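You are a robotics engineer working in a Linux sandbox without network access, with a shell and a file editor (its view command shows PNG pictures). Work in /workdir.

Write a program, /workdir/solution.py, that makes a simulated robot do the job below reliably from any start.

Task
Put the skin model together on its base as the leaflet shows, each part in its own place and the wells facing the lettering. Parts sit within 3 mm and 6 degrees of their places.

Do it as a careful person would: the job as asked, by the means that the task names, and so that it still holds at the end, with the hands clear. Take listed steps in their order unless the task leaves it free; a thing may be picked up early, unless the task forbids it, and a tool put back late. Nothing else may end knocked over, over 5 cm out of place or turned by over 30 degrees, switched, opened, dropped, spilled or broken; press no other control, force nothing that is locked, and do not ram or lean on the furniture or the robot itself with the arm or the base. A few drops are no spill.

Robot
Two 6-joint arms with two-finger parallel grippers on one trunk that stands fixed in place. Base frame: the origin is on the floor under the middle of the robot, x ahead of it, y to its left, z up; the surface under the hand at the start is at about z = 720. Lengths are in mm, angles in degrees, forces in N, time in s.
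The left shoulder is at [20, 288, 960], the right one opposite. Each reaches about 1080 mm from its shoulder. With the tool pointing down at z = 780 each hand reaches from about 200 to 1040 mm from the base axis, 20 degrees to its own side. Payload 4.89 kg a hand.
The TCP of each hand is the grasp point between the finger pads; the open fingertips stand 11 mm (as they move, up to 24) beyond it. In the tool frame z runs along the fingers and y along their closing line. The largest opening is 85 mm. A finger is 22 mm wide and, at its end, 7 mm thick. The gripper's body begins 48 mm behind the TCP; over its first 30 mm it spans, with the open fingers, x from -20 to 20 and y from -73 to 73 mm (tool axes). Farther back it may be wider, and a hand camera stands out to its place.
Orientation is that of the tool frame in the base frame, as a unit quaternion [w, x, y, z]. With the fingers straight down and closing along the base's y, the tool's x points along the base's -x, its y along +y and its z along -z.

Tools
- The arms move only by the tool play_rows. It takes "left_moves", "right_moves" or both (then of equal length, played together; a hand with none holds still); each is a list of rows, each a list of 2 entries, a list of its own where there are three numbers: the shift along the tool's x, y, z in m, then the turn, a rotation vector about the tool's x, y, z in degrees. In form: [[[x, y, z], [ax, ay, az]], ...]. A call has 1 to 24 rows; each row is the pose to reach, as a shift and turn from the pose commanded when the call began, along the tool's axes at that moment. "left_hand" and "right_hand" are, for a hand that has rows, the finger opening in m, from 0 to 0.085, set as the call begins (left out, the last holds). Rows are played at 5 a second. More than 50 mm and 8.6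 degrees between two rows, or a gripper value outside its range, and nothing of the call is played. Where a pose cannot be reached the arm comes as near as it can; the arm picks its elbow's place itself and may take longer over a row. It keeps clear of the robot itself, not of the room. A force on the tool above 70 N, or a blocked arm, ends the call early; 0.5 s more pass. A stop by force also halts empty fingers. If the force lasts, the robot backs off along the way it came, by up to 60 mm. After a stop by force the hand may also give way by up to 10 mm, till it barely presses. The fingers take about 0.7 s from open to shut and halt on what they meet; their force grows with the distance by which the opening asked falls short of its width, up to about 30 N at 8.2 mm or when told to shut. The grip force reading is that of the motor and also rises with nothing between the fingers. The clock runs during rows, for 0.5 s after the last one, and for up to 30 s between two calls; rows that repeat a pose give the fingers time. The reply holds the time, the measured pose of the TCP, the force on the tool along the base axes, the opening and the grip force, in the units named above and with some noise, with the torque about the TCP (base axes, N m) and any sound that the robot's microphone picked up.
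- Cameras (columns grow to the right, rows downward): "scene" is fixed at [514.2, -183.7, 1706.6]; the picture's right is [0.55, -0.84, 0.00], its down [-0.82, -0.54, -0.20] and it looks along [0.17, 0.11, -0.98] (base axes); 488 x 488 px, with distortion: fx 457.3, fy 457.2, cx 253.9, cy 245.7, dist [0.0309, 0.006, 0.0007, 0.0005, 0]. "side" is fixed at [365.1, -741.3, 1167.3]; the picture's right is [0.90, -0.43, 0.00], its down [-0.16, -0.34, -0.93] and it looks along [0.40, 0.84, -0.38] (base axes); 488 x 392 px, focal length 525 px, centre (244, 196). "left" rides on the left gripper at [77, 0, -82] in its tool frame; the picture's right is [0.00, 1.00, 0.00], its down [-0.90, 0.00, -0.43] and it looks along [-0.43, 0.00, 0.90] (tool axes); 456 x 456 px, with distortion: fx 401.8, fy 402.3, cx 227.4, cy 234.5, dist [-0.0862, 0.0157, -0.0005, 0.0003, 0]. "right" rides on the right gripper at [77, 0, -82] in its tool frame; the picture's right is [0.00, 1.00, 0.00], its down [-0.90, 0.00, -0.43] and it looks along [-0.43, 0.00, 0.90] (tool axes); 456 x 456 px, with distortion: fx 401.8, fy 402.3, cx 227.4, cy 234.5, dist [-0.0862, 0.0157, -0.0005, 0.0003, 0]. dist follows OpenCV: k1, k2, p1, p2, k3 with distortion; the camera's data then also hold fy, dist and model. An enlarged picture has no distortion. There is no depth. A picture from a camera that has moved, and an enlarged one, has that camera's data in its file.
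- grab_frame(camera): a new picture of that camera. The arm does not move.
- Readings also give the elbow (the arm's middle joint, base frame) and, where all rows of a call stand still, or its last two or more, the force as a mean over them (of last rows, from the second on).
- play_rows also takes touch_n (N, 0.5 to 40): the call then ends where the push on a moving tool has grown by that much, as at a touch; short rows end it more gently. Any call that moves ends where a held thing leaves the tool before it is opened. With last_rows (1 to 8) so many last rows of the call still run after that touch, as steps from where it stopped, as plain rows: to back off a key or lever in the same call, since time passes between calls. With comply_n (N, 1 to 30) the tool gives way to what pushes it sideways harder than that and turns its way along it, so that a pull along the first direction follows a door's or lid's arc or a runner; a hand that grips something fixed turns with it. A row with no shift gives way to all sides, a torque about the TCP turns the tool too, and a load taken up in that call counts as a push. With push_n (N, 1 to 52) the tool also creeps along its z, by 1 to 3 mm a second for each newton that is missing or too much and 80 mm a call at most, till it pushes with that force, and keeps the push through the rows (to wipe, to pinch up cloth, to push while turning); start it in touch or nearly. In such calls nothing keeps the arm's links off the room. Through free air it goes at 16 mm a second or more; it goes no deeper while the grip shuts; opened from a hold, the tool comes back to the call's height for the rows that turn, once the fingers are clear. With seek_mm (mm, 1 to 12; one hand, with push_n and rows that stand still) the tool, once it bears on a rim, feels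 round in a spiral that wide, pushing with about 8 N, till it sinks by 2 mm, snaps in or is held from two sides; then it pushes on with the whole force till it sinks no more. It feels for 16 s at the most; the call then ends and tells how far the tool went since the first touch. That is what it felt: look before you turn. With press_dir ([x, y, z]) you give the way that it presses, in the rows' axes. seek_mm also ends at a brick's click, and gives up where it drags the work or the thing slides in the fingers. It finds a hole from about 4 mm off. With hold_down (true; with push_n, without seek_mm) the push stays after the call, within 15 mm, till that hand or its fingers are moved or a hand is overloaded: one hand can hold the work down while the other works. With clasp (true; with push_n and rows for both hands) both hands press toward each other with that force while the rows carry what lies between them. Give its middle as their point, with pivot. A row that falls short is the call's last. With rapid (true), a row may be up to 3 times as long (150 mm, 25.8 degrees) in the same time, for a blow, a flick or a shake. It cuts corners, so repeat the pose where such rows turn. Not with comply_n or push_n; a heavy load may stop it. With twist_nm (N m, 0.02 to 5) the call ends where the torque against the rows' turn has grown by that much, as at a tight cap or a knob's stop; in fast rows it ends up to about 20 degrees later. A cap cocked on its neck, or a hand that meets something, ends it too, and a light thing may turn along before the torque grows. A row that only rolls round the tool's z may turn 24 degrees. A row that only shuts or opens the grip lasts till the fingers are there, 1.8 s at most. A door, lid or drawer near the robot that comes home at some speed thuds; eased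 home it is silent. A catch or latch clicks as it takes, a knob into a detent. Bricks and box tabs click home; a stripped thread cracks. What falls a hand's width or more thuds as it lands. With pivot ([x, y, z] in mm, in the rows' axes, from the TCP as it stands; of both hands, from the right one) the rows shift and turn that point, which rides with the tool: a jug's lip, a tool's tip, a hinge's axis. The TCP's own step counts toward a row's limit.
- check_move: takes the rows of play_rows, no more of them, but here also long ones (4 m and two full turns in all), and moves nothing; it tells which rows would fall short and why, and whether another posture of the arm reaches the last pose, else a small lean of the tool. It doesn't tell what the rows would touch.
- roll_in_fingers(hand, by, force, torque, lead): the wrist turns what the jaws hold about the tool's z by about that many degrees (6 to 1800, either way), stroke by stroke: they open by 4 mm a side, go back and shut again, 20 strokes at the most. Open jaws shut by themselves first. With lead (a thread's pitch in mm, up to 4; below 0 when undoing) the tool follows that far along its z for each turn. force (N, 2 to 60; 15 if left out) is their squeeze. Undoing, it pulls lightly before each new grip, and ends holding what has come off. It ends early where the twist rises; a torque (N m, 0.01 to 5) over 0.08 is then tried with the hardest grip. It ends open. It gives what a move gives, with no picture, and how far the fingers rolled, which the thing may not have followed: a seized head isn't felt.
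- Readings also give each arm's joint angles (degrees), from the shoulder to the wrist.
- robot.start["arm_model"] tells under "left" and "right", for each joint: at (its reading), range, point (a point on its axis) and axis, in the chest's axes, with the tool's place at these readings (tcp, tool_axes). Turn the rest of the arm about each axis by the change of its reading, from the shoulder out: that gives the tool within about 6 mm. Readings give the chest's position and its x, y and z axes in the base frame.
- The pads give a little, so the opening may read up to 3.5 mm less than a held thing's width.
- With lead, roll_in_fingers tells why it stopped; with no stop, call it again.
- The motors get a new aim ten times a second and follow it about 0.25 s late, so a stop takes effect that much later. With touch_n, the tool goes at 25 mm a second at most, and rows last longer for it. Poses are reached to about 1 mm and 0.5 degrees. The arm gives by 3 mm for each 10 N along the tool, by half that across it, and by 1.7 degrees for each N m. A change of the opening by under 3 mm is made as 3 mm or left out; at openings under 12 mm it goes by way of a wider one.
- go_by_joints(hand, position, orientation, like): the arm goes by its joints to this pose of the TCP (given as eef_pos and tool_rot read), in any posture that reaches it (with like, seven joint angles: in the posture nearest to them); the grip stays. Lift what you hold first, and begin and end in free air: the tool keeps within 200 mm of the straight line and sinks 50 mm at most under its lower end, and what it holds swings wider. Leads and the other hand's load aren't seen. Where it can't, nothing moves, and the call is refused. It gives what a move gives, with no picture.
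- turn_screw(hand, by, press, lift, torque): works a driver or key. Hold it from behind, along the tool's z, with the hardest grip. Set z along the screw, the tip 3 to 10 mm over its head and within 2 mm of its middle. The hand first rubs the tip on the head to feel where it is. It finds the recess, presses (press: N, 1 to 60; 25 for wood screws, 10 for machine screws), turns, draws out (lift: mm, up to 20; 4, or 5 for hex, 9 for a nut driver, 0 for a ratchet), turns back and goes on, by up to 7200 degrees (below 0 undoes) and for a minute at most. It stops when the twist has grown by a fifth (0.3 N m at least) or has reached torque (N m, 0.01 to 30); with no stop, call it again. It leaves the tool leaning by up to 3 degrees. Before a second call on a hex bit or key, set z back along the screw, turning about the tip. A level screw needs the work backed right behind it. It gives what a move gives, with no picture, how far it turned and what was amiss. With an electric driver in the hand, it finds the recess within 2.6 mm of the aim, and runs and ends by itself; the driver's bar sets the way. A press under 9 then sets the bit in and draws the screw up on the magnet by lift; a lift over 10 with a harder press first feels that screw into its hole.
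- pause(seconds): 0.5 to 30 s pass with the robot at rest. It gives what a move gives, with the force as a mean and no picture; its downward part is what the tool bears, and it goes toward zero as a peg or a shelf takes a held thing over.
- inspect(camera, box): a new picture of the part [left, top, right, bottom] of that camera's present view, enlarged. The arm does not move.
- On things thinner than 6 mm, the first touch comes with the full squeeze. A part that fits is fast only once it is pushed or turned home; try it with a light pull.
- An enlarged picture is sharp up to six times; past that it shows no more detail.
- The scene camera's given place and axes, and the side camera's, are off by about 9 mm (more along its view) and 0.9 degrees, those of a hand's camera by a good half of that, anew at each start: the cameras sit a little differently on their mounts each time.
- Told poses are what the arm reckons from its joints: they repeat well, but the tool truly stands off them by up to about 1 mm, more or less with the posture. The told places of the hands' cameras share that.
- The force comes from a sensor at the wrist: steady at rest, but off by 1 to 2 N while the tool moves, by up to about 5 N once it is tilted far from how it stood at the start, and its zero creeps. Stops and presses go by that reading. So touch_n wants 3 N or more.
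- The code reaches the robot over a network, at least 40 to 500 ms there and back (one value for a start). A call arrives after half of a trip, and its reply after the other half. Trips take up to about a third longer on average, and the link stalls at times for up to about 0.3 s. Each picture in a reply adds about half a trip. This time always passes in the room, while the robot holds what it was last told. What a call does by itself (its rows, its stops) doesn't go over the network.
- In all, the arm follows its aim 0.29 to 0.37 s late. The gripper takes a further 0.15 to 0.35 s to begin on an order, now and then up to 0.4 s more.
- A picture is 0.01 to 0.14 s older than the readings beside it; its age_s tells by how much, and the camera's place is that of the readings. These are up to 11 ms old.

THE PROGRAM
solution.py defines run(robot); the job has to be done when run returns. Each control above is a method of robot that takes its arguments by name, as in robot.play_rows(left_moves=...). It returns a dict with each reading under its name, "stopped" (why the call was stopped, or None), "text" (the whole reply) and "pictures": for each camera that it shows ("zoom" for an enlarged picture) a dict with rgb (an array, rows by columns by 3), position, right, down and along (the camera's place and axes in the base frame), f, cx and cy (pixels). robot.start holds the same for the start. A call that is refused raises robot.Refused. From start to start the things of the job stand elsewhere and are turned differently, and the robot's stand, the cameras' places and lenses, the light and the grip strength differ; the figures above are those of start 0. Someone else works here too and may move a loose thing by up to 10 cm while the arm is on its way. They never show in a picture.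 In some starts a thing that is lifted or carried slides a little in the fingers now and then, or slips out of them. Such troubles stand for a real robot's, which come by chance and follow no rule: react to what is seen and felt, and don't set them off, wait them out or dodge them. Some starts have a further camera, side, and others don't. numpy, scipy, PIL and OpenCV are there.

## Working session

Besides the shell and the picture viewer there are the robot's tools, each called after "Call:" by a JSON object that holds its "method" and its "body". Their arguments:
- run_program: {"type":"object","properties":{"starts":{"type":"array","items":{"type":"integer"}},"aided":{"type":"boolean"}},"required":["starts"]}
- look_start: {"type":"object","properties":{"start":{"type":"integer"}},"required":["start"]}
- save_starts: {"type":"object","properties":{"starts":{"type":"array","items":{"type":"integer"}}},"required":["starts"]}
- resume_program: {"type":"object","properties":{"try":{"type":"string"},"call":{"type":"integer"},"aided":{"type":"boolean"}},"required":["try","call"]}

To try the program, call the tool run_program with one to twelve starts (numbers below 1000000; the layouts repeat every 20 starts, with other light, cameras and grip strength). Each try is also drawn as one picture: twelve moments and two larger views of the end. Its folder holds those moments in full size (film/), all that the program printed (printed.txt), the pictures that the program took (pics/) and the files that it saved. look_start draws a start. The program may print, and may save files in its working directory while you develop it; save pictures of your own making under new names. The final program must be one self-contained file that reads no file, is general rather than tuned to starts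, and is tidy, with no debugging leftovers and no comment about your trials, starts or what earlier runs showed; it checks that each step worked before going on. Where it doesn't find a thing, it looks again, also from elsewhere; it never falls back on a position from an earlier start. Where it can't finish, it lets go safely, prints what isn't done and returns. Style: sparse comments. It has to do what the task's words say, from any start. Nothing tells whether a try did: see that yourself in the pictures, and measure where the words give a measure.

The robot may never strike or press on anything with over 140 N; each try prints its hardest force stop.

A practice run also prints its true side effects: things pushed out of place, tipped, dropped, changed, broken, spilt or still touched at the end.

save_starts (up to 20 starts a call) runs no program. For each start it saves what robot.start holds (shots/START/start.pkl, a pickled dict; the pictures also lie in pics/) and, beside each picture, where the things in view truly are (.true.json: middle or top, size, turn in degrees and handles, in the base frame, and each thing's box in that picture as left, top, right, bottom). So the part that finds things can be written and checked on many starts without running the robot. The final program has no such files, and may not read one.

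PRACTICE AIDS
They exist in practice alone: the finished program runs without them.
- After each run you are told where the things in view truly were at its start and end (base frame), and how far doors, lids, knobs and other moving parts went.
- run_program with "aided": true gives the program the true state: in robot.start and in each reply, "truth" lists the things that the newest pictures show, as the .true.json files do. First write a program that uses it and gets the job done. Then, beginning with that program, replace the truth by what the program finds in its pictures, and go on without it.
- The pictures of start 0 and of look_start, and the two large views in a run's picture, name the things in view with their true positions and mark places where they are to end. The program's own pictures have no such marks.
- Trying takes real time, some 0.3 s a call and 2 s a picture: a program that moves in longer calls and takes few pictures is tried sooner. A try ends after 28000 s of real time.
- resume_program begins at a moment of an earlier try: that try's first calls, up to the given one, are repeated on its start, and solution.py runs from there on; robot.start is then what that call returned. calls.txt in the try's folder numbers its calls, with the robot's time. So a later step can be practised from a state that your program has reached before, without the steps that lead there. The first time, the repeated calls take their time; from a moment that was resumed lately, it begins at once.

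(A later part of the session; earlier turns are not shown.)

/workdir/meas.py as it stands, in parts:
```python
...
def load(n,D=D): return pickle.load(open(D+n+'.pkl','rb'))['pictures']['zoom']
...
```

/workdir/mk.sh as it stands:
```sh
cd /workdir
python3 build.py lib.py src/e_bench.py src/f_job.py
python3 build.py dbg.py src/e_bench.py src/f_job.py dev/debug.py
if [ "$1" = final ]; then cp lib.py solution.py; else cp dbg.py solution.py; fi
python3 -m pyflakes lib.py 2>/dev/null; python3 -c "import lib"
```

```bash
cd /workdir && sh mk.sh && cd dev && timeout 550 python3 t_plan.py 2>&1 | tail -90
```

```text
== 0
   epidermis none 0.5s
     shove left [804.3  85.  755.2] (array([ 0.,  8., -0.]), np.float64(-0.0)) 7.9s
     shove left [804.3 -27.  755.2] (array([ 0.,  8., -0.]), np.float64(-0.0)) 7.9s
== 1
   epidermis none 0.5s
     shove left [804.3  -5.  755.2] (array([ 0.,  8., -0.]), np.float64(-0.0)) 8.0s
     shove left [804.3 107.  755.2] (array([ 0.,  8., -0.]), np.float64(-0.0)) 8.0s
== 2
== 3
   epidermis none 0.5s
     shove left [804.3  85.  755.2] (array([ 0.,  8., -0.]), np.float64(-0.0)) 7.9s
     shove left [804.3 -27.  755.2] (array([ 0.,  8., -0.]), np.float64(-0.0)) 7.9s
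== 5
   epidermis none 0.5s
     shove left [804.3 -55.  755.2] (array([ 0.,  8., -0.]), np.float64(-0.0)) 8.1s
     shove left [804.3  57.  755.2] (array([ 0.,  8., -0.]), np.float64(-0.0)) 8.1s
== 6
   epidermis none 0.5s
     shove left [804.3 -55.  755.2] (array([ 0.,  8., -0.]), np.float64(-0.0)) 7.9s
     shove left [804.3  57.  755.2] (array([ 0.,  8., -0.]), np.float64(-0.0)) 7.9s
== 8
   epidermis none 0.5s
     shove left [804.3 -55.  755.2] (array([ 0.,  8., -0.]), np.float64(-0.0)) 7.9s
     shove left [804.3  57.  755.2] (array([ 0.,  8., -0.]), np.float64(-0.0)) 7.9s
== 9
   sweat gland none 0.1s
     spot 8.2 right grip [  0.  -20.1  46. ] open 15.3 pick [40.  0.] 90 place [ 0. 50.] -0 at [525. -70. 720.] 0.1s
   epidermis none 0.5s
     shove left [804.3  -5.  755.2] (array([ 0.,  8., -0.]), np.float64(-0.0)) 7.9s
     shove left [804.3 107.  755.2] (array([ 0.,  8., -0.]), np.float64(-0.0)) 7.9s
== 10
   epidermis none 0.5s
     shove left [804.3 -55.  755.2] (array([ 0.,  8., -0.]), np.float64(-0.0)) 8.0s
     shove left [804.3  57.  755.2] (array([ 0.,  8., -0.]), np.float64(-0.0)) 8.0s
== 11
   epidermis none 0.5s
     shove left [804.3 -55.  755.2] (array([ 0.,  8., -0.]), np.float64(-0.0)) 7.8s
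     shove left [804.3  57.  755.2] (array([ 0.,  8., -0.]), np.float64(-0.0)) 7.8s
== 12
   epidermis none 0.5s
     shove left [804.3  85.  755.2] (array([ 0.,  8., -0.]), np.float64(-0.0)) 7.8s
     shove left [804.3 -27.  755.2] (array([ 0.,  8., -0.]), np.float64(-0.0)) 7.8s
== 13
   epidermis none 0.5s
     shove left [804.3 -55.  755.2] (array([ 0.,  8., -0.]), np.float64(-0.0)) 7.8s
     shove left [804.3  57.  755.2] (array([ 0.,  8., -0.]), np.float64(-0.0)) 7.8s
== 14
== 15
   epidermis none 0.5s
     shove left [804.3 -55.  755.2] (array([ 0.,  8., -0.]), np.float64(-0.0)) 7.9s
     shove left [804.3  57.  755.2] (array([ 0.,  8., -0.]), np.float64(-0.0)) 7.9s
== 16
   epidermis none 0.5s
     shove left [804.3  -5.  755.2] (array([ 0.,  8., -0.]), np.float64(-0.0)) 7.9s
     shove left [804.3 107.  755.2] (array([ 0.,  8., -0.]), np.float64(-0.0)) 7.9s
== 17
   epidermis none 0.5s
     shove right [804.3  35.  755.2] (array([ 0.,  8., -0.]), np.float64(-0.0)) 7.9s
     shove right [804.3 -77.  755.2] (array([ 0.,  8., -0.]), np.float64(-0.0)) 7.9s
== 18
   epidermis none 0.5s
     shove left [804.3 -55.  755.2] (array([ 0.,  8., -0.]), np.float64(-0.0)) 8.0s
     shove left [804.3  57.  755.2] (array([ 0.,  8., -0.]), np.float64(-0.0)) 8.0s
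== 19
   epidermis none 0.5s
     shove left [804.3 -55.  755.2] (array([ 0.,  8., -0.]), np.float64(-0.0)) 7.9s
     shove left [804.3  57.  755.2] (array([ 0.,  8., -0.]), np.float64(-0.0)) 7.9s
== 24
   epidermis none 0.5s
     shove left [804.3 -55.  755.2] (array([ 0.,  8., -0.]), np.float64(-0.0)) 7.9s
     shove left [804.3  57.  755.2] (array([ 0.,  8., -0.]), np.float64(-0.0)) 7.9s
== 29
   sweat gland none 0.1s
     spot 8.2 right grip [  0.  -20.1  46. ] open 15.3 pick [40.  0.] 90 place [ 0. 50.] -0 at [525. -70. 720.] 0.1s
   epidermis none 0.5s
     shove left [804.3  -5.  755.2] (array([ 0.,  8., -0.]), np.float64(-0.0)) 7.9s
     shove left [804.3 107.  755.2] (array([ 0.,  8., -0.]), np.float64(-0.0)) 7.9s
== 34
== 47
   epidermis none 0.5s
     shove left [804.3 -55.  755.2] (array([ 0.,  8., -0.]), np.float64(-0.0)) 7.9s
     shove left [804.3  57.  755.2] (array([ 0.,  8., -0.]), np.float64(-0.0)) 7.9s
== 59
   epidermis none 0.5s
     shove left [804.3 -55.  755.2] (array([ 0.,  8., -0.]), np.float64(-0.0)) 8.2s
     shove left [804.3  57.  755.2] (array([ 0.,  8., -0.]), np.float64(-0.0)) 8.2s
```

Call:
{"method": "run_program", "body": {"starts": [0], "aided": true}}

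```text
start 0: the program ran to its end; ended at 50 s after 32 calls; force stops 0; side effects: none; picture: runs/012_start0/film.png
truly, at the start (base frame, mm): fat layer middle [870.0, 120.0, 741.0], turned -90.0 degrees; dermis layer middle [900.0, -180.0, 746.0], turned -88.0 degrees; epidermis layer middle [801.0, -10.0, 734.0], turned -90.0 degrees; model artery middle [750.0, 190.0, 742.0], turned -90.0 degrees; model vein middle [750.0, -210.0, 742.0], turned -90.0 degrees; hair follicle middle [660.0, 215.0, 762.0], turned -90.0 degrees; sweat gland middle [663.0, -299.0, 743.0], turned 109.0 degrees; nerve ending middle [653.0, 270.0, 740.0], turned -69.0 degrees; hair follicle middle [660.0, -235.0, 762.0], turned -90.0 degrees; yellow toner plug middle [642.0, -334.0, 726.0], turned 90.0 degrees; purple toner plug middle [642.0, -377.0, 726.0], turned 90.0 degrees; skin model base middle [705.0, -10.0, 776.0], turned -90.0 degrees; red toner plug middle [642.0, -419.0, 726.0], turned 90.0 degrees; orange toner plug middle [642.0, -462.0, 726.0], turned 90.0 degrees; yellow toner plug middle [702.0, -356.0, 726.0], turned 90.0 degrees; purple toner plug middle [702.0, -398.0, 726.0], turned 90.0 degrees
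truly, at the end (base frame, mm): fat layer middle [870.0, 120.0, 741.0], turned -90.0 degrees; dermis layer middle [900.0, -180.0, 746.0], turned -88.0 degrees; epidermis layer middle [801.0, -10.0, 734.0], turned -90.0 degrees; model artery middle [750.0, 190.0, 742.0], turned -90.0 degrees; model vein middle [750.0, -210.0, 742.0], turned -90.0 degrees; hair follicle middle [660.0, 215.0, 762.0], turned -90.0 degrees; sweat gland middle [663.0, -299.0, 743.0], turned 109.0 degrees; nerve ending middle [653.0, 270.0, 740.0], turned -69.0 degrees; hair follicle middle [660.0, -235.0, 762.0], turned -90.0 degrees; orange toner plug middle [642.0, -462.0, 726.0], turned 90.0 degrees; blue toner plug middle [642.0, -504.0, 726.0], turned 90.0 degrees; red toner plug middle [642.0, -419.0, 726.0], turned 90.0 degrees; green toner plug middle [642.0, -547.0, 726.0], turned 90.0 degrees; purple toner plug middle [642.0, -377.0, 726.0], turned 90.0 degrees; yellow toner plug middle [642.0, -334.0, 726.0], turned 90.0 degrees; purple face towel middle [700.0, 426.0, 743.0], its own corners [[628.0, 504.0, 728.0], [622.0, 347.0, 739.0], [764.0, 355.0, 753.0], [716.0, 482.0, 763.0]], 29% lying open
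CRASH w(self, r, *a)
                                 ~^^^^^^^^^^^^^^^
  File "solution.py", line 1009, in search
    shape, results = part.shape, [(shape.least, None)]
                                   ^^^^^
UnboundLocalError: cannot access local variable 'shape' where it is not associated with a value
```

```bash
cd /workdir && sed -i 's/shape, results = part.shape, \[(shape.least, None)\]/shape, results = part.shape, [(part.shape.least, None)]/' src/e_bench.py && sh mk.sh && cat runs/012_start0/log.txt | head -20
```

```text
[3 5s]   find_base base 0.95 at [710.9 -14.1 729.8] moved [ 4.9  1.9 -9.2] z-axis [-0.3  0.4] y-axis [-0.1 -0.4] 
[5 9s]   calibrate base 0.95 at [704.1 -13.2 734.2] moved [-6.8  0.9  4.4] z-axis [ 0.1 -0.1] y-axis [0.  0.1] 
[14 27s] calibrate [704.6 -10.2 728.4] [-0.   0.  -0.2] fix [ 4.5  1.4 -4.4] cpu 0.6
[16 30s]   calibrate base 0.96 at [704.  -13.1 735.7] moved [-0.6 -2.9 -3.7] z-axis [0.2 0.2] y-axis [-0.3 -0.2] 
[25 48s] calibrate [704.6 -10.3 728.1] [0.  0.  0.2] fix [ 2.4  0.3 -2.8] cpu 0.6
[26 48s]   prepare base 0.94 at [710.4 -14.4 731. ] moved [-0.4 -0.3  1.2] z-axis [-0.2  0.4] y-axis [-0.1 -0.4] 
[32 48s] Traceback (most recent call last):
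  File "solution.py", line 1441, in run
    _run(rec)
    ~~~~^^^^^
  File "solution.py", line 1365, in run
    job.assemble()
    ~~~~~~~~~~~~^^
  File "solution.py", line 1346, in assemble
    self.prepare()
    ~~~~~~~~~~~~^^
  File "solution.py", line 985, in prepare
    self.locate(views)
    ~~~~~~~~~~~^^^^^^^
  File "solution.py", line 1031, in locate
```

Call:
{"method": "run_program", "body": {"starts": [0], "aided": true}}

```text
start 0: the program ran to its end; ended at 644 s after 342 calls; force stops 0; side effects: none; picture: runs/013_start0/film.png
truly, at the start (base frame, mm): fat layer middle [870.0, 120.0, 741.0], turned -90.0 degrees; dermis layer middle [900.0, -180.0, 746.0], turned -88.0 degrees; epidermis layer middle [801.0, -10.0, 734.0], turned -90.0 degrees; model artery middle [750.0, 190.0, 742.0], turned -90.0 degrees; model vein middle [750.0, -210.0, 742.0], turned -90.0 degrees; hair follicle middle [660.0, 215.0, 762.0], turned -90.0 degrees; sweat gland middle [663.0, -299.0, 743.0], turned 109.0 degrees; nerve ending middle [653.0, 270.0, 740.0], turned -69.0 degrees; hair follicle middle [660.0, -235.0, 762.0], turned -90.0 degrees; yellow toner plug middle [642.0, -334.0, 726.0], turned 90.0 degrees; purple toner plug middle [642.0, -377.0, 726.0], turned 90.0 degrees; skin model base middle [705.0, -10.0, 776.0], turned -90.0 degrees; red toner plug middle [642.0, -419.0, 726.0], turned 90.0 degrees; orange toner plug middle [642.0, -462.0, 726.0], turned 90.0 degrees; yellow toner plug middle [702.0, -356.0, 726.0], turned 90.0 degrees; purple toner plug middle [702.0, -398.0, 726.0], turned 90.0 degrees
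truly, at the end (base frame, mm): fat layer middle [705.0, -10.0, 763.0], turned -90.0 degrees; dermis layer middle [705.0, -10.0, 794.0], turned -90.0 degrees; epidermis layer middle [705.0, -10.0, 818.0], turned -90.0 degrees; model artery middle [705.0, 5.0, 776.0], turned -90.0 degrees; model vein middle [705.0, -27.0, 776.0], turned -90.0 degrees; hair follicle middle [683.0, 31.0, 822.0], turned -165.0 degrees; sweat gland middle [682.0, 4.0, 811.0], turned 154.0 degrees; nerve ending middle [682.0, -24.0, 808.0], turned -131.0 degrees; hair follicle middle [682.0, -52.0, 822.0], turned -30.0 degrees; orange toner plug middle [642.0, -462.0, 726.0], turned 90.0 degrees; blue toner plug middle [642.0, -504.0, 726.0], turned 90.0 degrees; red toner plug middle [642.0, -419.0, 726.0], turned 90.0 degrees; green toner plug middle [642.0, -547.0, 726.0], turned 90.0 degrees; purple toner plug middle [642.0, -377.0, 726.0], turned 90.0 degrees; yellow toner plug middle [642.0, -334.0, 726.0], turned 90.0 degrees; purple face towel middle [700.0, 426.0, 743.0], its own corners [[628.0, 504.0, 728.0], [622.0, 347.0, 739.0], [764.0, 355.0, 753.0], [716.0, 482.0, 763.0]], 29% lying open
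the epidermis is not where it was seen
the epidermis is not where it was seen
The skin model is put together.
```

```bash
cd /workdir && cut -c1-210 runs/013_start0/log.txt | sed 's/  */ /g' | head -190
```

```text
[3 5s] find_base base 0.95 at [710.9 -14.1 729.8] moved [ 4.9 1.9 -9.2] z-axis [-0.3 0.4] y-axis [-0.1 -0.4] 
[5 9s] calibrate base 0.95 at [704.1 -13.3 734.3] moved [-6.7 0.8 4.5] z-axis [ 0.1 -0.1] y-axis [0. 0.1] 
[14 27s] calibrate [704.7 -10.1 727.9] [ 0. 0. -0.2] fix [ 4.2 1.1 -3.7] cpu 0.6
[16 30s] calibrate base 0.95 at [704. -13.1 735.5] moved [-0.7 -3. -3.4] z-axis [0.2 0.2] y-axis [-0.3 -0.2] 
[25 48s] calibrate [704.5 -10.2 727.3] [0. 0. 0.1] fix [ 2.1 0.2 -2.2] cpu 0.6
[26 48s] prepare base 0.94 at [710.4 -14.4 731. ] moved [-0.4 -0.3 1.2] z-axis [-0.2 0.4] y-axis [-0.1 -0.4] 
[32 48s] search fat layer (array([869.3, 119.4, 742. ]), np.float64(1.0)) err [-0.7 -0.6 1. ] true yaw -90.0 tilt 0 cpu 4.4
[32 48s] search artery (array([751.7, 193.2, 733.4]), np.float64(1.0)) err [ 1.7 3.2 -8.6] true yaw -90.0 tilt 0 cpu 1.0
[32 48s] search vein (array([ 751.1, -210.3, 735.6]), np.float64(1.0)) err [ 1.1 -0.3 -6.4] true yaw -90.0 tilt 0 cpu 1.2
[32 48s] search dermis (array([ 899.6, -180.1, 746. ]), np.float64(1.0)) err [-0.4 -0.1 0. ] true yaw -88.0 tilt 0 cpu 3.7
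[32 48s] search sweat gland (array([ 662.8, -299.8, 742.6]), np.float64(1.0)) err [-0.2 -0.8 -0.4] true yaw 109.0 tilt 0 cpu 0.9
[32 48s] search nerve ending (array([652.9, 270.2, 739.6]), np.float64(1.0)) err [-0.1 0.2 -0.4] true yaw -69.0 tilt 0 cpu 0.9
[32 48s] search left hair (array([659.8, 215.3, 761.5]), np.float64(1.0)) err [-0.2 0.3 -0.5] true yaw -90.0 tilt 0 cpu 2.4
[32 48s] search right hair (array([ 659.7, -235.1, 761.4]), np.float64(1.0)) err [-0.3 -0.1 -0.6] true yaw -90.0 tilt 0 cpu 2.4
[32 48s] search epidermis (array([800.2, -10.4, 736.1]), np.float64(1.0)) err [-0.8 -0.4 2.1] true yaw -90.0 tilt 0 cpu 5.2
[34 76s] examine fat layer 0.96 at [869.2 119.8 740.8] moved [-0.1 0.3 -1.2] z-axis [-0.3 -0. ] y-axis [0.2 0. ] err [-0.8 -0.2 -0.2] true yaw -90.0 tilt 0
[36 80s] examine fat layer 0.97 at [869.3 119.7 740.7] moved [ 0.1 -0. -0. ] z-axis [-0.2 0.1] y-axis [ 0.2 -0.1] err [-0.7 -0.3 -0.3] true yaw -90.0 tilt 0
[36 80s] plan_to_seat fat layer 0.5 left grip [ 0. 0. 25.9] open 68.0 pick [-0.1 -0.2] -90 place [-0. -0.] -90 at [704.6 -10.1 749.6] cpu 0.1
[38 83s] take fat layer 0.95 at [869.6 120.2 740.7] moved [0.3 0.4 0. ] z-axis [-0.2 0.1] y-axis [ 0.2 -0.1] err [-0.4 0.2 -0.3] true yaw -90.0 tilt 0
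[41 88s] play left [869.9, 120.7, 753.7] F [-0.2, -0.3, 0.7] w 68.3 
[42 91s] play left [869.8, 120.7, 753.8] F [-2.2, 0.2, 5.1] w 55.9 
[48 99s] check_load fat layer 0.92 at [703.9 -9.1 849.9] moved [ 0. 0.4 -0.1] z-axis [-0.1 0. ] y-axis [-0.1 -0. ] err [-0.1 -0.1 -0.1] true yaw -90.0 tilt 0
[50 103s] play left [704.4, -9.9, 840.3] F [0.3, -0.1, -1.3] w 55.9 
[52 103s] check_load fat layer 0.94 at [704.7 -10.2 827.2] moved [0.1 0. 0.1] z-axis [-0. 0.] y-axis [-0.1 -0. ] err [-0.3 -0.2 -0.8] true yaw -90.0 tilt 0
[53 108s] play left [704.8, -10.1, 776.0] F [-0.4, -0.2, -0.3] w 55.9 stopped in row 19 (left hand): the force on the tool changed by as muc
[59 115s] confirm fat layer 0.94 at [704.7 -10.6 762.7] moved [ 0.1 -0.5 0.1] z-axis [0. 0.1] y-axis [ 0.1 -0.1] err [-0.3 -0.6 -0.3] true yaw -90.0 tilt 0
[60 119s] advance fat layer done=True (array([ 0.1, -0.5, 0.1]), np.float64(0.09024568720587689)) cpu 1.8
[62 121s] examine artery 0.94 at [749.2 190. 741.7] moved [-2.5 -3.3 8.3] z-axis [-0.7 0.2] y-axis [89.2 0.7] err [-0.8 -0. -0.3] true yaw -90.0 tilt 0
[64 125s] examine artery 0.96 at [749.1 190.1 741.8] moved [-0.1 0.1 0.1] z-axis [-0.1 0.2] y-axis [89.8 0.1] err [-0.9 0.1 -0.2] true yaw -90.0 tilt 0
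[64 125s] plan_to_seat artery 1.5 left grip [ 0. 0. 26.3] open 20.0 pick [-0. -0.1] -0 place [0. 0.] -0 at [704.7 5.4 776. ] cpu 0.1
[66 126s] take artery 0.95 at [749.2 189.7 741.8] moved [ 0.1 -0.3 -0. ] z-axis [-0. 0.] y-axis [-89.8 -0. ] err [-0.8 -0.3 -0.2] true yaw -90.0 tilt 0
[69 132s] play left [749.0, 190.4, 761.7] F [-0.2, -0.2, 0.6] w 20.5 
[70 133s] play left [749.2, 190.3, 761.9] F [0.2, 0.3, 0.6] w 11.6 
[76 142s] check_load artery 0.95 at [705.4 5.2 801.9] moved [ 0.4 -0.2 -0.4] z-axis [-0.3 0.1] y-axis [-89.6 -0.3] err [-0.6 0.2 -0.1] true yaw -90.0 tilt 1
[78 146s] play left [704.4, 5.8, 800.1] F [0.2, 0.2, 1.5] w 11.6 stopped in row 5 (left hand): the force on the tool changed by as much
[84 153s] confirm artery 0.89 at [704.7 5.1 775.2] moved [ 0. -0.3 -0.3] z-axis [-0. 0.] y-axis [-89.9 -0. ] err [-0.3 0.1 -0.8] true yaw -90.0 tilt 0
[85 157s] advance artery done=True (array([ 0. , -0.3, -0.3]), np.float64(0.044390988490157234)) cpu 1.2
[88 164s] examine vein 0.78 at [ 750.9 -208.9 739.3] moved [-0.1 1.4 3.7] z-axis [-1.6 -0.5] y-axis [88.2 1.6] err [ 0.9 1.1 -2.7] true yaw -90.0 tilt 0
[90 167s] examine vein 0.88 at [ 749.6 -210.2 741.6] moved [-1.4 -1.4 2.3] z-axis [-0.1 -0.5] y-axis [89.8 0.1] err [-0.4 -0.2 -0.4] true yaw -90.0 tilt 0
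[90 167s] plan_to_seat vein 1.5 right grip [ 0. 0. 26.3] open 20.0 pick [ 0. -0.1] 0 place [0. 0.] -0 at [704.7 -26.6 776. ] cpu 0.1
[92 170s] take vein 0.96 at [ 749.4 -210.2 741.6] moved [-0.1 0. 0. ] z-axis [-0.1 -0. ] y-axis [-89.8 -0.1] err [-0.6 -0.2 -0.4] true yaw -90.0 tilt 0
[95 176s] play right [749.3, -210.1, 762.0] F [-0.1, 0.0, 0.3] w 20.0 
[96 177s] play right [749.3, -210.1, 762.1] F [0.3, -0.1, 0.5] w 11.6 
[102 186s] check_load vein 0.85 at [705.1 -26.5 801.6] moved [-0. -0.4 0.1] z-axis [0. 0.2] y-axis [-89.5 0. ] err [-0.9 0.5 -0.4] true yaw -90.0 tilt 0
[104 190s] play right [704.9, -26.9, 800.4] F [-0.1, -0.1, 0.7] w 11.6 stopped in row 4 (right hand): the force on the tool changed by as muc
[110 196s] confirm vein 0.85 at [704.7 -26.9 775.4] moved [ 0.1 -0.3 -0.1] z-axis [-0.1 0.2] y-axis [-89.8 -0.1] err [-0.3 0.1 -0.6] true yaw -90.0 tilt 50
[111 201s] advance vein done=True (array([ 0.1, -0.3, -0.1]), np.float64(0.17028464718660113)) cpu 1.3
[113 203s] examine dermis 0.98 at [ 899.5 -180.2 745.8] moved [-0.1 -0.1 -0.2] z-axis [-0.2 0.1] y-axis [-1.9 -0.1] err [-0.5 -0.2 -0.2] true yaw -88.0 tilt 0
[115 206s] examine dermis 0.99 at [ 899.6 -180.1 745.8] moved [ 0.1 0.1 -0. ] z-axis [-0.2 -0. ] y-axis [-2. -0.] err [-0.4 -0.1 -0.2] true yaw -88.0 tilt 0
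[115 206s] plan_to_seat dermis 0.6 right grip [ 0. 0. 35.9] open 68.0 pick [ 0. -0.2] 92 place [-0. 0.] 90 at [704.6 -10.1 775.6] cpu 0.1
[117 209s] take dermis 0.98 at [ 899.9 -180.4 745.9] moved [ 0.3 -0.3 0.1] z-axis [-0.2 -0. ] y-axis [-1.9 0. ] err [-0.1 -0.4 -0.1] true yaw -88.0 tilt 0
[120 215s] play right [899.7, -180.5, 763.8] F [-0.1, 0.0, 0.4] w 68.3 
[121 217s] play right [899.6, -180.5, 763.9] F [-0.2, 0.0, 0.1] w 55.9 
[127 226s] check_load dermis 0.96 at [703.9 -10.4 855.1] moved [ 0.5 0. -0.3] z-axis [0.2 0.3] y-axis [-0.5 -0.3] err [-0.1 -0.4 0.1] true yaw -90.0 tilt 0
[129 230s] play right [704.3, -10.4, 850.6] F [0.7, 0.2, -2.0] w 55.9 
[131 230s] check_load dermis 0.98 at [704.2 -10.3 832.4] moved [0.1 0. 0.1] z-axis [-0. -0.2] y-axis [-0.1 0.2] err [-0.8 -0.3 -0.6] true yaw -90.0 tilt 0
[132 234s] play right [704.4, -10.6, 811.9] F [1.4, 0.8, 2.1] w 55.9 
[138 240s] confirm dermis 0.97 at [704.3 -10.5 793.5] moved [-0.3 -0.3 -0.1] z-axis [-0.4 -0.1] y-axis [0. 0.1] err [-0.7 -0.5 -0.5] true yaw -90.0 tilt 0
[139 244s] advance dermis done=True (array([-0.3, -0.3, -0.1]), np.float64(0.3655587523039823)) cpu 1.9
[141 248s] examine sweat gland 0.86 at [ 662.1 -299.6 745.4] moved [-0.7 0.2 2.9] z-axis [ 1. -0.1] y-axis [3.5 0. ] err [-0.9 -0.6 2.4] true yaw 109.0 tilt 0
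[143 252s] examine sweat gland 0.90 at [ 663.1 -299.7 744.7] moved [ 1. -0. -0.8] z-axis [0.4 0.2] y-axis [ 3.5 -0.2] err [ 0.1 -0.7 1.7] true yaw 109.0 tilt 0
[143 252s] plan_to_seat sweat gland 0.9 right grip [ 0. 0. 49.7] open 15.3 pick [-0.2 0.4] 45 place [ 0.1 -0.4] 90 at [681.8 3.6 789.4] cpu 0.1
[145 255s] take sweat gland 0.85 at [ 662.8 -299.9 744.7] moved [-0.2 -0.2 0. ] z-axis [0.4 0.2] y-axis [-45. 0.4] err [-0.2 -0.9 1.7] true yaw 109.0 tilt 0
[148 260s] play right [662.6, -299.9, 771.0] F [0.4, 0.3, 0.2] w 15.7 
[149 262s] play right [662.6, -299.9, 770.9] F [0.3, 0.3, 0.3] w 4.3 
[155 271s] check_load sweat gland 0.81 at [680.3 3.9 850.2] moved [0.2 0.2 0.2] z-axis [-0.7 0.2] y-axis [0.1 0.2] err [-0.7 -0.1 2.2] true yaw 155.0 tilt 1
[157 276s] play right [681.0, 2.8, 839.0] F [0.4, 0.1, 0.7] w 4.3 stopped in row 9 (right hand): the force on the tool changed by as muc
[163 282s] confirm sweat gland 0.90 at [681.1 3.5 810.5] moved [-0.6 -0. 0.1] z-axis [ 0.3 -0.2] y-axis [ 0.1 -0.2] err [ 0.1 -0.5 -0.5] true yaw 155.0 tilt 0
[164 286s] advance sweat gland done=True (array([-0.6, -0. , 0.1]), np.float64(0.6541268021186016)) cpu 1.3
[167 292s] examine nerve ending 0.88 at [651.3 270. 740.8] moved [-1.6 -0.2 1.2] z-axis [ 0.9 -0. ] y-axis [-0.9 0.1] err [-1.7 0. 0.8] true yaw -69.0 tilt 0
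[169 296s] examine nerve ending 0.83 at [653. 270. 739.3] moved [ 1.7 -0. -1.5] z-axis [ 0.4 -0.2] y-axis [-1. 0.2] err [-0. 0. -0.7] true yaw -69.0 tilt 0
[169 296s] plan_to_seat nerve ending 0.9 left grip [ 0. 0. 49.7] open 15.3 pick [0.2 0.4] -30 place [ 0.1 -0.4] -90 at [681.8 -24.4 789.4] cpu 0.0
[171 299s] take nerve ending 0.80 at [652.7 270.2 739.3] moved [-0.3 0.2 0. ] z-axis [ 0.4 -0.2] y-axis [-60. 0.4] err [-0.3 0.2 -0.7] true yaw -69.0 tilt 0
[174 305s] play left [652.6, 270.1, 769.2] F [0.8, -0.1, 0.6] w 15.1 
[175 307s] play left [652.5, 270.1, 769.1] F [0.8, -0.3, 0.7] w 4.3 
[181 316s] check_load nerve ending 0.80 at [681.6 -25. 848.1] moved [-0.1 -0.3 0.1] z-axis [ 0.1 -0.2] y-axis [0.1 0.2] err [-0.4 -0. -0.9] true yaw -130.0 tilt 0
[183 321s] play left [681.6, -23.2, 837.0] F [-0.1, 0.4, 3.3] w 4.3 
[189 327s] confirm nerve ending 0.87 at [681.6 -24.6 807.9] moved [-0.1 -0.1 0.6] z-axis [0.2 0.1] y-axis [ 0.2 -0.1] err [-0.4 -0.6 -0.1] true yaw -130.0 tilt 0
[190 331s] advance nerve ending done=True (array([-0.1, -0.1, 0.6]), np.float64(0.620925290960774)) cpu 1.4
[192 335s] examine left hair 0.92 at [660.4 214.7 760.2] moved [ 0.5 -0.6 -1.3] z-axis [-0.7 -0.3] y-axis [-1.8 0.3] err [ 0.4 -0.3 -1.8] true yaw -90.0 tilt 0
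[194 338s] examine left hair 0.91 at [659.6 214.6 761.2] moved [-0.7 -0.1 1. ] z-axis [-0.4 0. ] y-axis [-1.8 -0. ] err [-0.4 -0.4 -0.8] true yaw -90.0 tilt 0
[194 338s] plan_to_seat left hair 0.2 left grip [ 0. 0. 60.2] open 15.3 pick [-0. -0.4] -15 place [ 0.1 -0.4] -90 at [681.8 31.6 789.4] cpu 0.0
[196 342s] take left hair 0.92 at [659.8 214.8 761.2] moved [0.2 0.2 0. ] z-axis [-0.4 0. ] y-axis [-75. -0.4] err [-0.2 -0.2 -0.8] true yaw -90.0 tilt 0
[199 347s] play left [659.7, 214.9, 788.0] F [0.6, -0.3, 0.3] w 15.1 
[200 348s] play left [659.7, 214.9, 788.0] F [0.4, -0.5, 0.3] w 4.3 
[206 358s] check_load left hair 0.86 at [681. 30.9 861.9] moved [-0.9 0.1 0.8] z-axis [-1.2 -1.3] y-axis [-0.2 1.3] err [-1. -1.1 -0.1] true yaw -165.0 tilt 1
[208 362s] play left [683.3, 31.8, 848.1] F [0.5, 0.0, 1.0] w 4.3 stopped in row 9 (left hand): the force on the tool changed by as much
[214 369s] confirm left hair 0.96 at [682.4 31.2 822. ] moved [ 0.7 -0.3 0.5] z-axis [0.1 0. ] y-axis [-0.1 -0. ] err [-0.6 0.2 -0. ] true yaw -165.0 tilt 0
[215 373s] advance left hair done=True (array([ 0.7, -0.3, 0.5]), np.float64(0.4173145094945161)) cpu 1.4
[218 379s] examine right hair 0.89 at [ 660.7 -235.2 760.6] moved [ 0.9 -0.1 -0.8] z-axis [-0.7 0.3] y-axis [-0. -0.3] err [ 0.7 -0.2 -1.4] true yaw -90.0 tilt 0
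[220 382s] examine right hair 0.88 at [ 659.9 -235.1 761.7] moved [-0.8 0. 1.2] z-axis [-0.1 0. ] y-axis [-0. -0.] err [-0.1 -0.1 -0.3] true yaw -90.0 tilt 0
[220 382s] plan_to_seat right hair 0.2 right grip [ 0. 0. 60.2] open 15.3 pick [-0. -0.1] 30 place [ 0.1 -0.4] 90 at [681.8 -52.4 789.3] cpu 0.0
[222 386s] take right hair 0.92 at [ 659.8 -235. 761.7] moved [-0.1 0.1 -0. ] z-axis [-0.1 0. ] y-axis [-60. -0.1] err [-0.2 -0. -0.3] true yaw -90.0 tilt 0
[225 391s] play right [659.5, -234.9, 787.7] F [0.7, 0.3, 0.6] w 15.1 
[226 392s] play right [660.2, -235.4, 787.8] F [0.7, 1.3, 0.3] w 4.3 
[232 401s] check_load right hair 0.78 at [681.3 -52.2 861.4] moved [ 0.2 0.1 -0.1] z-axis [-0.8 0.4] y-axis [-0.1 0.4] err [-0.7 -0.2 -0.6] true yaw -30.0 tilt 0
[234 406s] play right [681.2, -52.6, 847.9] F [0.2, -0.2, 3.4] w 4.3 
[240 413s] confirm right hair 0.94 at [681.3 -52.4 821.9] moved [-0.3 0.1 0.5] z-axis [ 0.2 -0.2] y-axis [-0.2 -0.2] err [-0.7 -0.4 -0.1] true yaw -30.0 tilt 0
[241 417s] advance right hair done=True (array([-0.3, 0.1, 0.5]), np.float64(0.5927427999260042)) cpu 1.4
[243 419s] examine epidermis 0.93 at [800.3 -10.4 734.7] moved [ 0.1 0. -1.4] z-axis [-0.2 0. ] y-axis [-0.1 -0. ] err [-0.7 -0.4 0.7] true yaw -90.0 tilt 0
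[245 424s] examine epidermis 0.96 at [800.7 -10.3 734.3] moved [ 0.4 0.1 -0.4] z-axis [-0.1 0. ] y-axis [-0.1 -0. ] err [-0.3 -0.3 0.3] true yaw -90.0 tilt 0
[245 424s] plan_to_seat epidermis none cpu 0.5
[247 440s] play left [804.0, 84.9, 769.2] F [0.2, 0.6, 0.4] w 0.0 
[248 442s] play left [803.9, 85.1, 754.9] F [0.9, 0.1, 0.3] w 0.0 
[249 444s] play left [804.7, 66.3, 755.6] F [0.2, 0.0, -0.1] w 0.0 stopped in row 6 (left hand): the force on the tool changed by as much
[250 445s] shove epidermis True cpu 7.2
[250 445s] advance epidermis done=False cpu 8.2
[253 452s] examine epidermis 0.98 at [800. -25. 734.8] moved [ -0.6 -14.7 0.5] z-axis [-0.2 -0. ] y-axis [1.1 0. ] err [ 0. -0. 0.8] true yaw -91.0 tilt 0
[256 459s] examine epidermis 0.99 at [800. -24.8 734.5] moved [-0.1 0.2 -0.3] z-axis [-0.2 0. ] y-axis [ 1.1 -0. ] err [-0. 0.2 0.5] true yaw -91.0 tilt 0
[256 459s] plan_to_seat epidermis none cpu 0.5
[258 474s] play left [804.9, 70.2, 770.5] F [0.3, 0.8, -0.1] w 0.0 
[259 476s] play left [805.5, 70.9, 755.7] F [0.5, 0.4, 0.7] w 0.0 
[260 478s] play left [805.4, 57.5, 756.8] F [0.8, 0.3, 0.4] w 0.0 stopped in row 5 (left hand): the force on the tool changed by as much
[261 479s] shove epidermis True cpu 6.4
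[261 479s] advance epidermis done=False cpu 7.5
[264 487s] examine epidermis 0.98 at [798.8 -35.5 734.5] moved [ -1.1 -10.7 0. ] z-axis [-0.1 0. ] y-axis [ 2.3 -0. ] err [-0.2 -0.5 0.5] true yaw -92.0 tilt 0
[267 493s] examine epidermis 0.99 at [798.9 -35.3 734.3] moved [ 0. 0.2 -0.2] z-axis [-0.5 0.1] y-axis [ 2.3 -0.1] err [-0.1 -0.3 0.3] true yaw -92.0 tilt 0
[267 493s] plan_to_seat epidermis none cpu 0.6
[268 503s] play right [806.0, 58.7, 770.1] F [0.5, 0.2, -0.1] w 0.0 
[269 505s] play right [805.8, 59.6, 755.4] F [0.8, 0.3, -0.5] w 0.0 
[270 507s] play right [806.1, 46.0, 755.4] F [0.9, 0.1, -0.3] w 0.0 stopped in row 5 (right hand): the force on the tool changed by as muc
[271 508s] shove epidermis True cpu 5.7
[271 508s] advance epidermis done=False cpu 6.8
[273 512s] examine epidermis 0.98 at [798. -45.7 734.6] moved [ -0.9 -10.4 0.3] z-axis [-0.2 0. ] y-axis [ 2.8 -0. ] err [-0. -0.7 0.6] true yaw -93.0 tilt 0
[276 519s] examine epidermis 0.99 at [798. -45.5 734.5] moved [-0. 0.2 -0.2] z-axis [-0.3 0.1] y-axis [ 2.7 -0.1] err [-0. -0.5 0.5] true yaw -93.0 tilt 0
[276 519s] plan_to_seat epidermis none cpu 0.6
[277 528s] play right [806.1, 49.0, 770.4] F [0.9, 0.1, 0.0] w 0.0 
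[278 530s] play right [805.5, 49.7, 755.4] F [0.7, 0.3, -0.5] w 0.0 
[279 532s] play right [804.5, 28.3, 755.6] F [1.0, -0.2, -0.4] w 0.0 stopped in row 7 (right hand): the force on the tool changed by as muc
[280 533s] shove epidermis True cpu 4.7
[280 533s] advance epidermis done=False cpu 5.8
[282 536s] examine epidermis 0.58 at [798.1 -36.1 734.7] moved [0.1 9.4 0.3] z-axis [-1.5 -0.1] y-axis [4. 0.2] err [ 2.1 27.9 0.7] true yaw -94.0 tilt 0
[282 536s] examine epidermis 0.50 at [797.6 -53.5 731.8] moved [-0.4 -8. -2.7] z-axis [-0.4 5. ] y-axis [ 5.1 -4.9] err [ 1.6 10.5 -2.2] true yaw -94.0 tilt 0
[282 536s] SETBACK the epidermis is not where it was seen
[289 540s] search epidermis (array([795.6, -64.3, 735.7]), np.float64(1.0)) err [-0.4 -0.3 1.7] true yaw -94.0 tilt 0 cpu 5.5
[291 551s] examine epidermis 0.98 at [795.8 -64.7 734.9] moved [ 0.2 -0.4 -0.8] z-axis [-0.2 0.1] y-axis [ 4. -0.] err [-0.2 -0.7 0.9] true yaw -94.0 tilt 0
[294 558s] examine epidermis 0.99 at [795.9 -64.2 734.4] moved [ 0.1 0.5 -0.5] z-axis [-0.5 0.1] y-axis [ 4. -0.1] err [-0.1 -0.2 0.4] true yaw -94.0 tilt 0
[294 558s] plan_to_seat epidermis none cpu 0.6
[295 565s] play right [806.3, 30.0, 770.6] F [0.8, 0.1, -0.4] w 0.0 
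[296 567s] play right [805.5, 30.6, 755.0] F [1.2, 0.2, 0.0] w 0.0 
[297 570s] play right [801.8, -31.2, 756.2] F [1.5, 3.1, 1.9] w 0.0 
[298 572s] shove epidermis True cpu 3.1
[298 572s] advance epidermis done=False cpu 9.7
[300 575s] examine epidermis 0.42 at [796.8 -63.4 735. ] moved [0.9 0.8 0.5] z-axis [-0.6 0.2] y-axis [ 6.9 -0.1] err [ 6.8 54.6 1. ] true yaw -97.0 tilt 0
[300 575s] examine epidermis 0.43 at [796.6 -64.4 735.3] moved [ 0.7 -0.2 0.9] z-axis [1.7 0.1] y-axis [ 7. -0.3] err [ 6.6 53.6 1.3] true yaw -97.0 tilt 0
[300 575s] SETBACK the epidermis is not where it was seen
[307 579s] search epidermis (array([ 789.7, -118.6, 735.9]), np.float64(1.0)) err [-0.3 -0.6 1.9] true yaw -97.0 tilt 0 cpu 5.3
[309 589s] examine epidermis 0.98 at [ 789.9 -119. 735. ] moved [ 0.3 -0.4 -1. ] z-axis [-0.2 0.1] y-axis [ 6.9 -0.1] err [-0.1 -1. 1. ] true yaw -97.0 tilt 0
[312 596s] examine epidermis 0.97 at [ 790. -118.8 734.7] moved [ 0.1 0.2 -0.2] z-axis [-0.3 0.1] y-axis [ 6.9 -0.1] err [-0. -0.8 0.7] true yaw -97.0 tilt 0
[312 596s] plan_to_seat epidermis 1.5 right grip [ 0. -14. 22.9] open 68.0 pick [-0.1 -0.3] 83 place [-0. 0.] 90 at [704.6 -10.1 811.6] cpu 0.2
[315 604s] take epidermis 0.98 at [ 790.6 -119. 734.7] moved [ 0.6 -0.2 -0. ] z-axis [-0.3 0.2] y-axis [ 6.9 -0.1] err [ 0.6 -1. 0.7] true yaw -97.0 tilt 0
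[318 608s] play right [789.0, -133.8, 750.6] F [0.2, 0.1, -0.3] w 68.0 
[319 611s] play right [789.1, -133.5, 750.9] F [0.0, 0.2, -0.5] w 55.9 
[325 619s] check_load epidermis 0.97 at [704.6 -9.9 875.7] moved [ 0.4 0.2 -0.9] z-axis [ 0.4 -0.3] y-axis [-0.2 0.3] err [-0.4 0.1 -0.3] true yaw -90.0 tilt 0
[327 623s] play right [704.3, -25.2, 870.3] F [0.5, 0.3, -1.2] w 55.9 
[329 623s] check_load epidermis 0.97 at [704.4 -10.2 853.4] moved [0.1 0. 0.1] z-axis [-0. 0.1] y-axis [ 0.3 -0.1] err [-0.6 -0.2 -0.6] true yaw -90.0 tilt 0
[330 627s] play right [704.6, -25.2, 838.0] F [0.5, -0.2, -0.2] w 55.9 stopped in row 11 (right hand): the force on the tool changed by as mu
[333 628s] check_load epidermis 0.94 at [704.4 -10. 821.7] moved [-0. 0.2 -3.1] z-axis [-0.1 -0.1] y-axis [-0.3 0.1] err [-0.6 0. -0.3] true yaw -90.0 tilt 0
[334 630s] play right [704.8, -25.2, 838.0] F [-0.1, 0.1, 1.8] w 55.9 
[340 637s] confirm epidermis 0.94 at [704.8 -10.1 818.1] moved [0.2 0. 0. ] z-axis [-0.4 -0. ] y-axis [0.3 0. ] err [-0.2 -0.1 0.1] true yaw -90.0 tilt 0
[341 641s] advance epidermis done=True (array([0.2, 0. , 0. ]), np.float64(0.45492217794566947)) cpu 8.1
```

View /workdir/runs/013_start0/film.png

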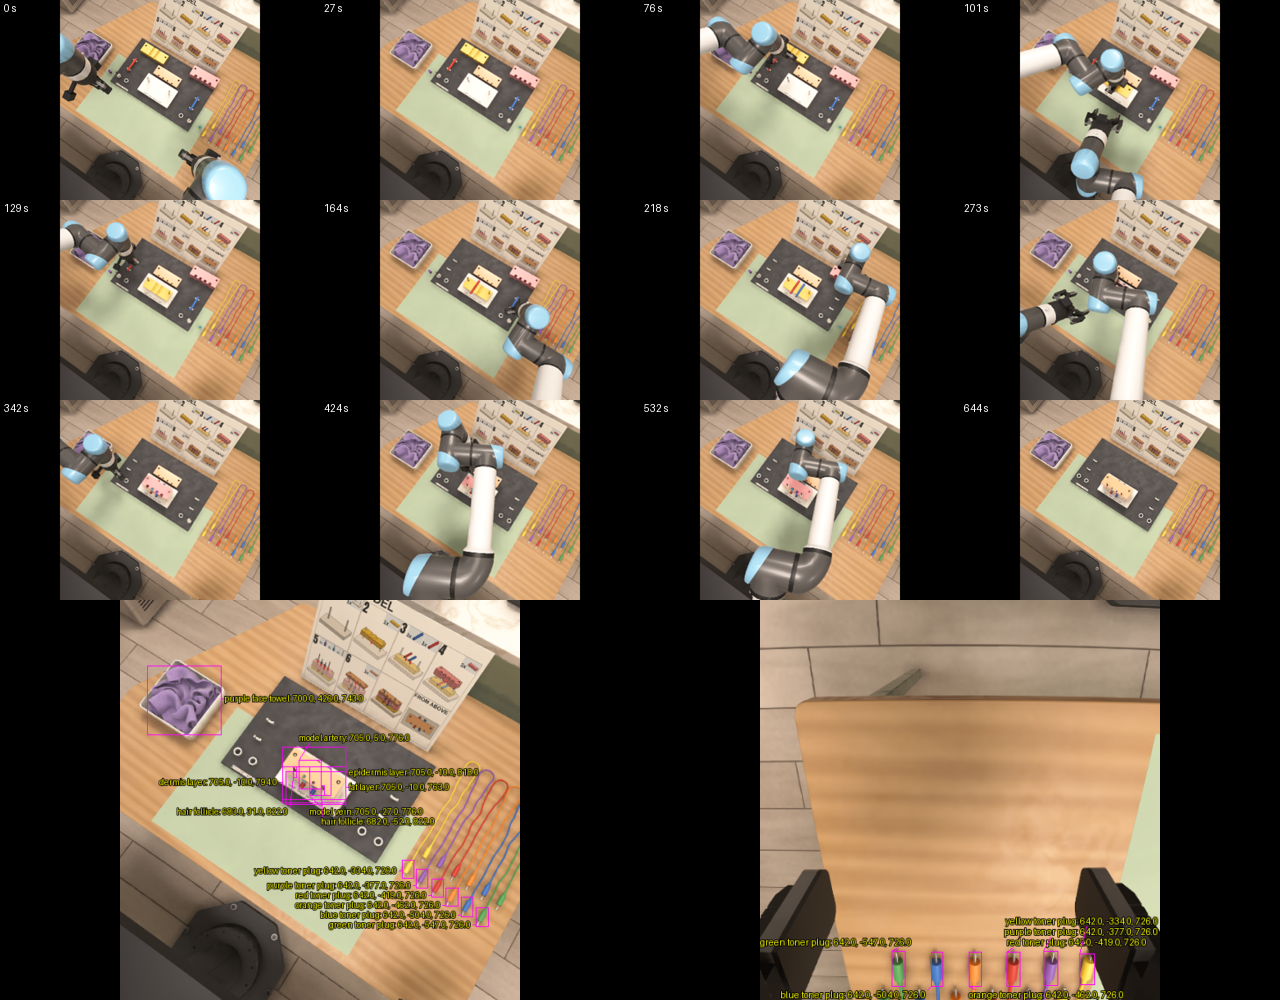

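```bash
cd /workdir && python3 -c "
import pickle
c=pickle.load(open('runs/013_start0/calls.pkl','rb'))
for i in (249,260,297,330):
    n,k,r=c[i]; print(i,n,{a:(b if not a.endswith('moves') else (len(b),b[0],b[-1])) for a,b in k.items()}); print(r['text'][:1100]); print()
for i,(n,k,r) in enumerate(c):
    t=r.get('text','')
    if 'sound' in t or 'hear' in t: print(i,[l for l in t.split('\n') if 'sound' in l or 'hear' in l])
"; ls runs/013_start0/film; ls -la runs/013_start0/calls.pkl
```

```text
249 play_rows {'left_moves': (20, [[-4.895064035963514e-07, -0.0048749004319899, -2.4263993769750414e-05], [0.005216592223435869, -0.00036539772288333235, -0.0008838578657999893]], [[-9.790128073177585e-06, -0.09749800863979789, -0.00048527987539341664], [0.10433350202075503, -0.007284243176871273, -0.017677137753200855]]), 'touch_n': 10}
t: 443.7
left_eef_pos: [804.7, 66.3, 755.6]
left_tool_rot: [-0.07, 0.0, 0.998, 0.003]
left_wrist_force: [0.2, 0.0, -0.1]
left_torque: [0.0, 0.03, 0.03]
left_width: 0.0
left_finger_force: 22.3
left_joint angles: [15.5, 63.4, 0.0, 47.7, 103.4, 88.2, 15.4]
left_elbow: [424.1, 311.9, 1149.9]
right_eef_pos: [390.3, -479.7, 910.9]
right_tool_rot: [-0.003, -0.001, 1.0, -0.001]
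right_wrist_force: [0.4, 0.1, -0.4]
right_torque: [-0.02, 0.06, 0.0]
right_width: 85.3
right_finger_force: 0.1
right_joint angles: [-33.5, -16.2, 0.0, 139.5, 123.1, 90.3, -33.6]
right_elbow: [-35.0, -349.1, 1368.0]
left joints allow a turn about the tool's z of: [190.0, -160.0]
chest position: [-0.0, -0.2, 960.0]
chest axes: [[1.0, 0.0, 0.0], [0.0, 1.0, 0.0001], [0.0, -0.0001, 1.0]]
stopped in row 6 (left hand): the force on the tool changed by as much as was asked; the commanded pose now lies on the row's line, as far along as the tool got

260 play_rows {'left_moves': (20, [[6.333276625582584e-06, -0.004867918470490892, 9.488609469258335e-06], [-0.0007097923576038663, -0.0003987219196548389, 0.0011430703431988835]], [[0.0001266655325150623, -0.09735836940981754, 0.00018977218938562147], [-0.01419744486871756, -0.007971593533807393, 0.02286140513562476]]), 'touch_n': 10}
t: 477.6
left_eef_pos: [805.4, 57.5, 756.8]
left_tool_rot: [-0.07, 0.009, 0.998, -0.001]
left_wrist_force: [0.8, 0.3, 0.4]
left_torque: [-0.03, 0.1, 0.03]
left_width: 0.0
left_finger_force: 22.6
left_joint angles: [15.9, 64.0, 0.0, 46.4, 102.7, 87.7, 14.8]
left_elbow: [424.8, 308.1, 1146.1]
right_eef_pos: [389.4, -479.8, 909.0]
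right_tool_rot: [0.001, 0.002, 1.0, 0.0]
right_wrist_force: [-0.1, -0.1, -0.2]
right_torque: [0.01, 0.01, -0.03]
right_width: 85.3
right_finger_force: 0.1
right_joint angles: [-33.9, -16.4, 0.0, 140.0, 123.6, 90.0, -33.6]
right_elbow: [-36.0, -347.0, 1367.9]
left joints allow a turn about the tool's z of: [190.0, -160.0]
chest position: [-0.0, -0.3, 960.0]
chest axes: [[1.0, -0.0001, 0.0], [0.0001, 1.0, 0.0002], [0.0, -0.0002, 1.0]]
stopped in row 5 (left hand): the force on the tool changed by as much as was asked; the commanded pose now lies on the row's line, as far along as the tool got

297 play_rows {'right_moves': (14, [[-7.1494777386078565e-06, -0.0047715828852230545, 3.5870144493628685e-05], [0.0011306871346365046, -0.0009108847429628723, 0.00203830408499382]], [[-9.294321060031053e-05, -0.06203057750789974, 0.00046631187841853714], [0.014696542651954895, -0.011844467942149876, 0.02649795507770028]]), 'touch_n': 10}
t: 570.4
left_eef_pos: [389.5, 479.8, 908.6]
left_tool_rot: [-0.001, 0.002, 1.0, 0.0]
left_wrist_force: [0.3, 0.6, 0.1]
left_torque: [-0.08, 0.02, 0.01]
left_width: 0.0
left_finger_force: 22.2
left_joint angles: [-33.8, -16.2, 0.0, 139.9, 123.5, 90.1, -34.0]
left_elbow: [-35.0, 348.0, 1368.1]
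right_eef_pos: [801.8, -31.2, 756.2]
right_tool_rot: [-0.07, 0.034, 0.997, -0.001]
right_wrist_force: [1.5, 3.1, 1.9]
right_torque: [-0.1, 0.14, 0.02]
right_width: 0.0
right_finger_force: 22.8
right_joint angles: [17.7, 65.6, 0.0, 43.3, 101.3, 87.5, 21.4]
right_elbow: [426.0, -296.1, 1135.8]
right joints allow a turn about the tool's z of: [150.0, -190.0]
chest position: [-0.0, -0.1, 960.0]
chest axes: [[1.0, 0.0, 0.0001], [0.0, 1.0, -0.0001], [-0.0001, 0.0001, 1.0]]

330 play_rows {'right_moves': (11, [[-6.881017808702339e-05, 5.3490968474761756e-05, 0.0008360455024178464], [-0.11300758762129305, -0.013815087606542984, -0.1585052379278599]], [[-0.00012403255984282425, 0.00028048886503052016, 0.03667745383565216], [-0.11300758762129305, -0.013815087606542984, -0.1585052379278599]]), 'touch_n': 5}
t: 626.9
left_eef_pos: [559.4, 40.5, 958.5]
left_tool_rot: [0.353, 0.164, 0.919, -0.063]
left_wrist_force: [0.0, -0.1, 0.2]
left_torque: [0.01, 0.02, -0.01]
left_width: 84.8
left_finger_force: 0.0
left_joint angles: [26.6, 16.8, 0.0, 122.0, 180.7, 94.3, 4.7]
left_elbow: [167.0, 359.0, 1366.9]
right_eef_pos: [704.6, -25.2, 838.0]
right_tool_rot: [-0.002, 0.708, -0.707, 0.001]
right_wrist_force: [0.5, -0.2, -0.2]
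right_torque: [0.05, 0.01, 0.01]
right_width: 55.9
right_finger_force: 30.1
right_joint angles: [21.3, 44.3, 0.0, 73.8, 118.4, 89.9, -68.8]
right_elbow: [333.9, -306.0, 1264.0]
right joints allow a turn about the tool's z of: [240.0, -100.0]
chest position: [-0.0, -0.1, 960.0]
chest axes: [[1.0, 0.0, 0.0], [0.0, 1.0, 0.0], [0.0, 0.0, 1.0]]
stopped in row 11 (right hand): the force on the tool changed by as much as was asked; the commanded pose now lies on the row's line, as far along as the tool got

00_0s.png
01_27s.png
02_76s.png
03_101s.png
04_129s.png
05_164s.png
06_218s.png
07_273s.png
08_342s.png
09_424s.png
10_532s.png
11_644s.png
-rw-r--r-- 1 agent agent 76311795 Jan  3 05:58 runs/013_start0/calls.pkl
```

```bash
cd /workdir && ls runs/013_start0 | grep -v '^o[0-9]'; df -h /workdir | tail -1; du -sh runs/013_start0; python3 m.py v/a.png 2 912 runs/013_start0/o155_check_load.jpg runs/013_start0/o232_check_load.jpg runs/013_start0/o102_check_load.jpg runs/013_start0/o333_check_load.jpg runs/013_start0/o143_examine.jpg runs/013_start0/o340_confirm.jpg; cat m.py
```

```text
calls.pkl
calls.txt
film
film.png
log.txt
pics
printed.txt
solution.py
/dev/vda        252G  2.7G   79G   4% /
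114M	runs/013_start0
import sys,cv2,numpy as np
out=sys.argv[1]; cols=int(sys.argv[2]); sz=int(sys.argv[3]); ims=[]
for f in sys.argv[4:]:
    im=cv2.imread(f); s=sz/max(im.shape[:2]); im=cv2.resize(im,None,fx=s,fy=s,interpolation=cv2.INTER_CUBIC if s>1 else cv2.INTER_AREA)
    c=np.zeros((sz,sz,3),np.uint8); c[:im.shape[0],:im.shape[1]]=im[:sz,:sz]
    cv2.putText(c,f.split('/')[-1][:-4],(3,14),0,0.5,(0,0,255),1); ims.append(c)
while len(ims)%cols: ims.append(np.zeros_like(ims[0]))
cv2.imwrite(out,np.vstack([np.hstack(ims[i:i+cols]) for i in range(0,len(ims),cols)]))
```

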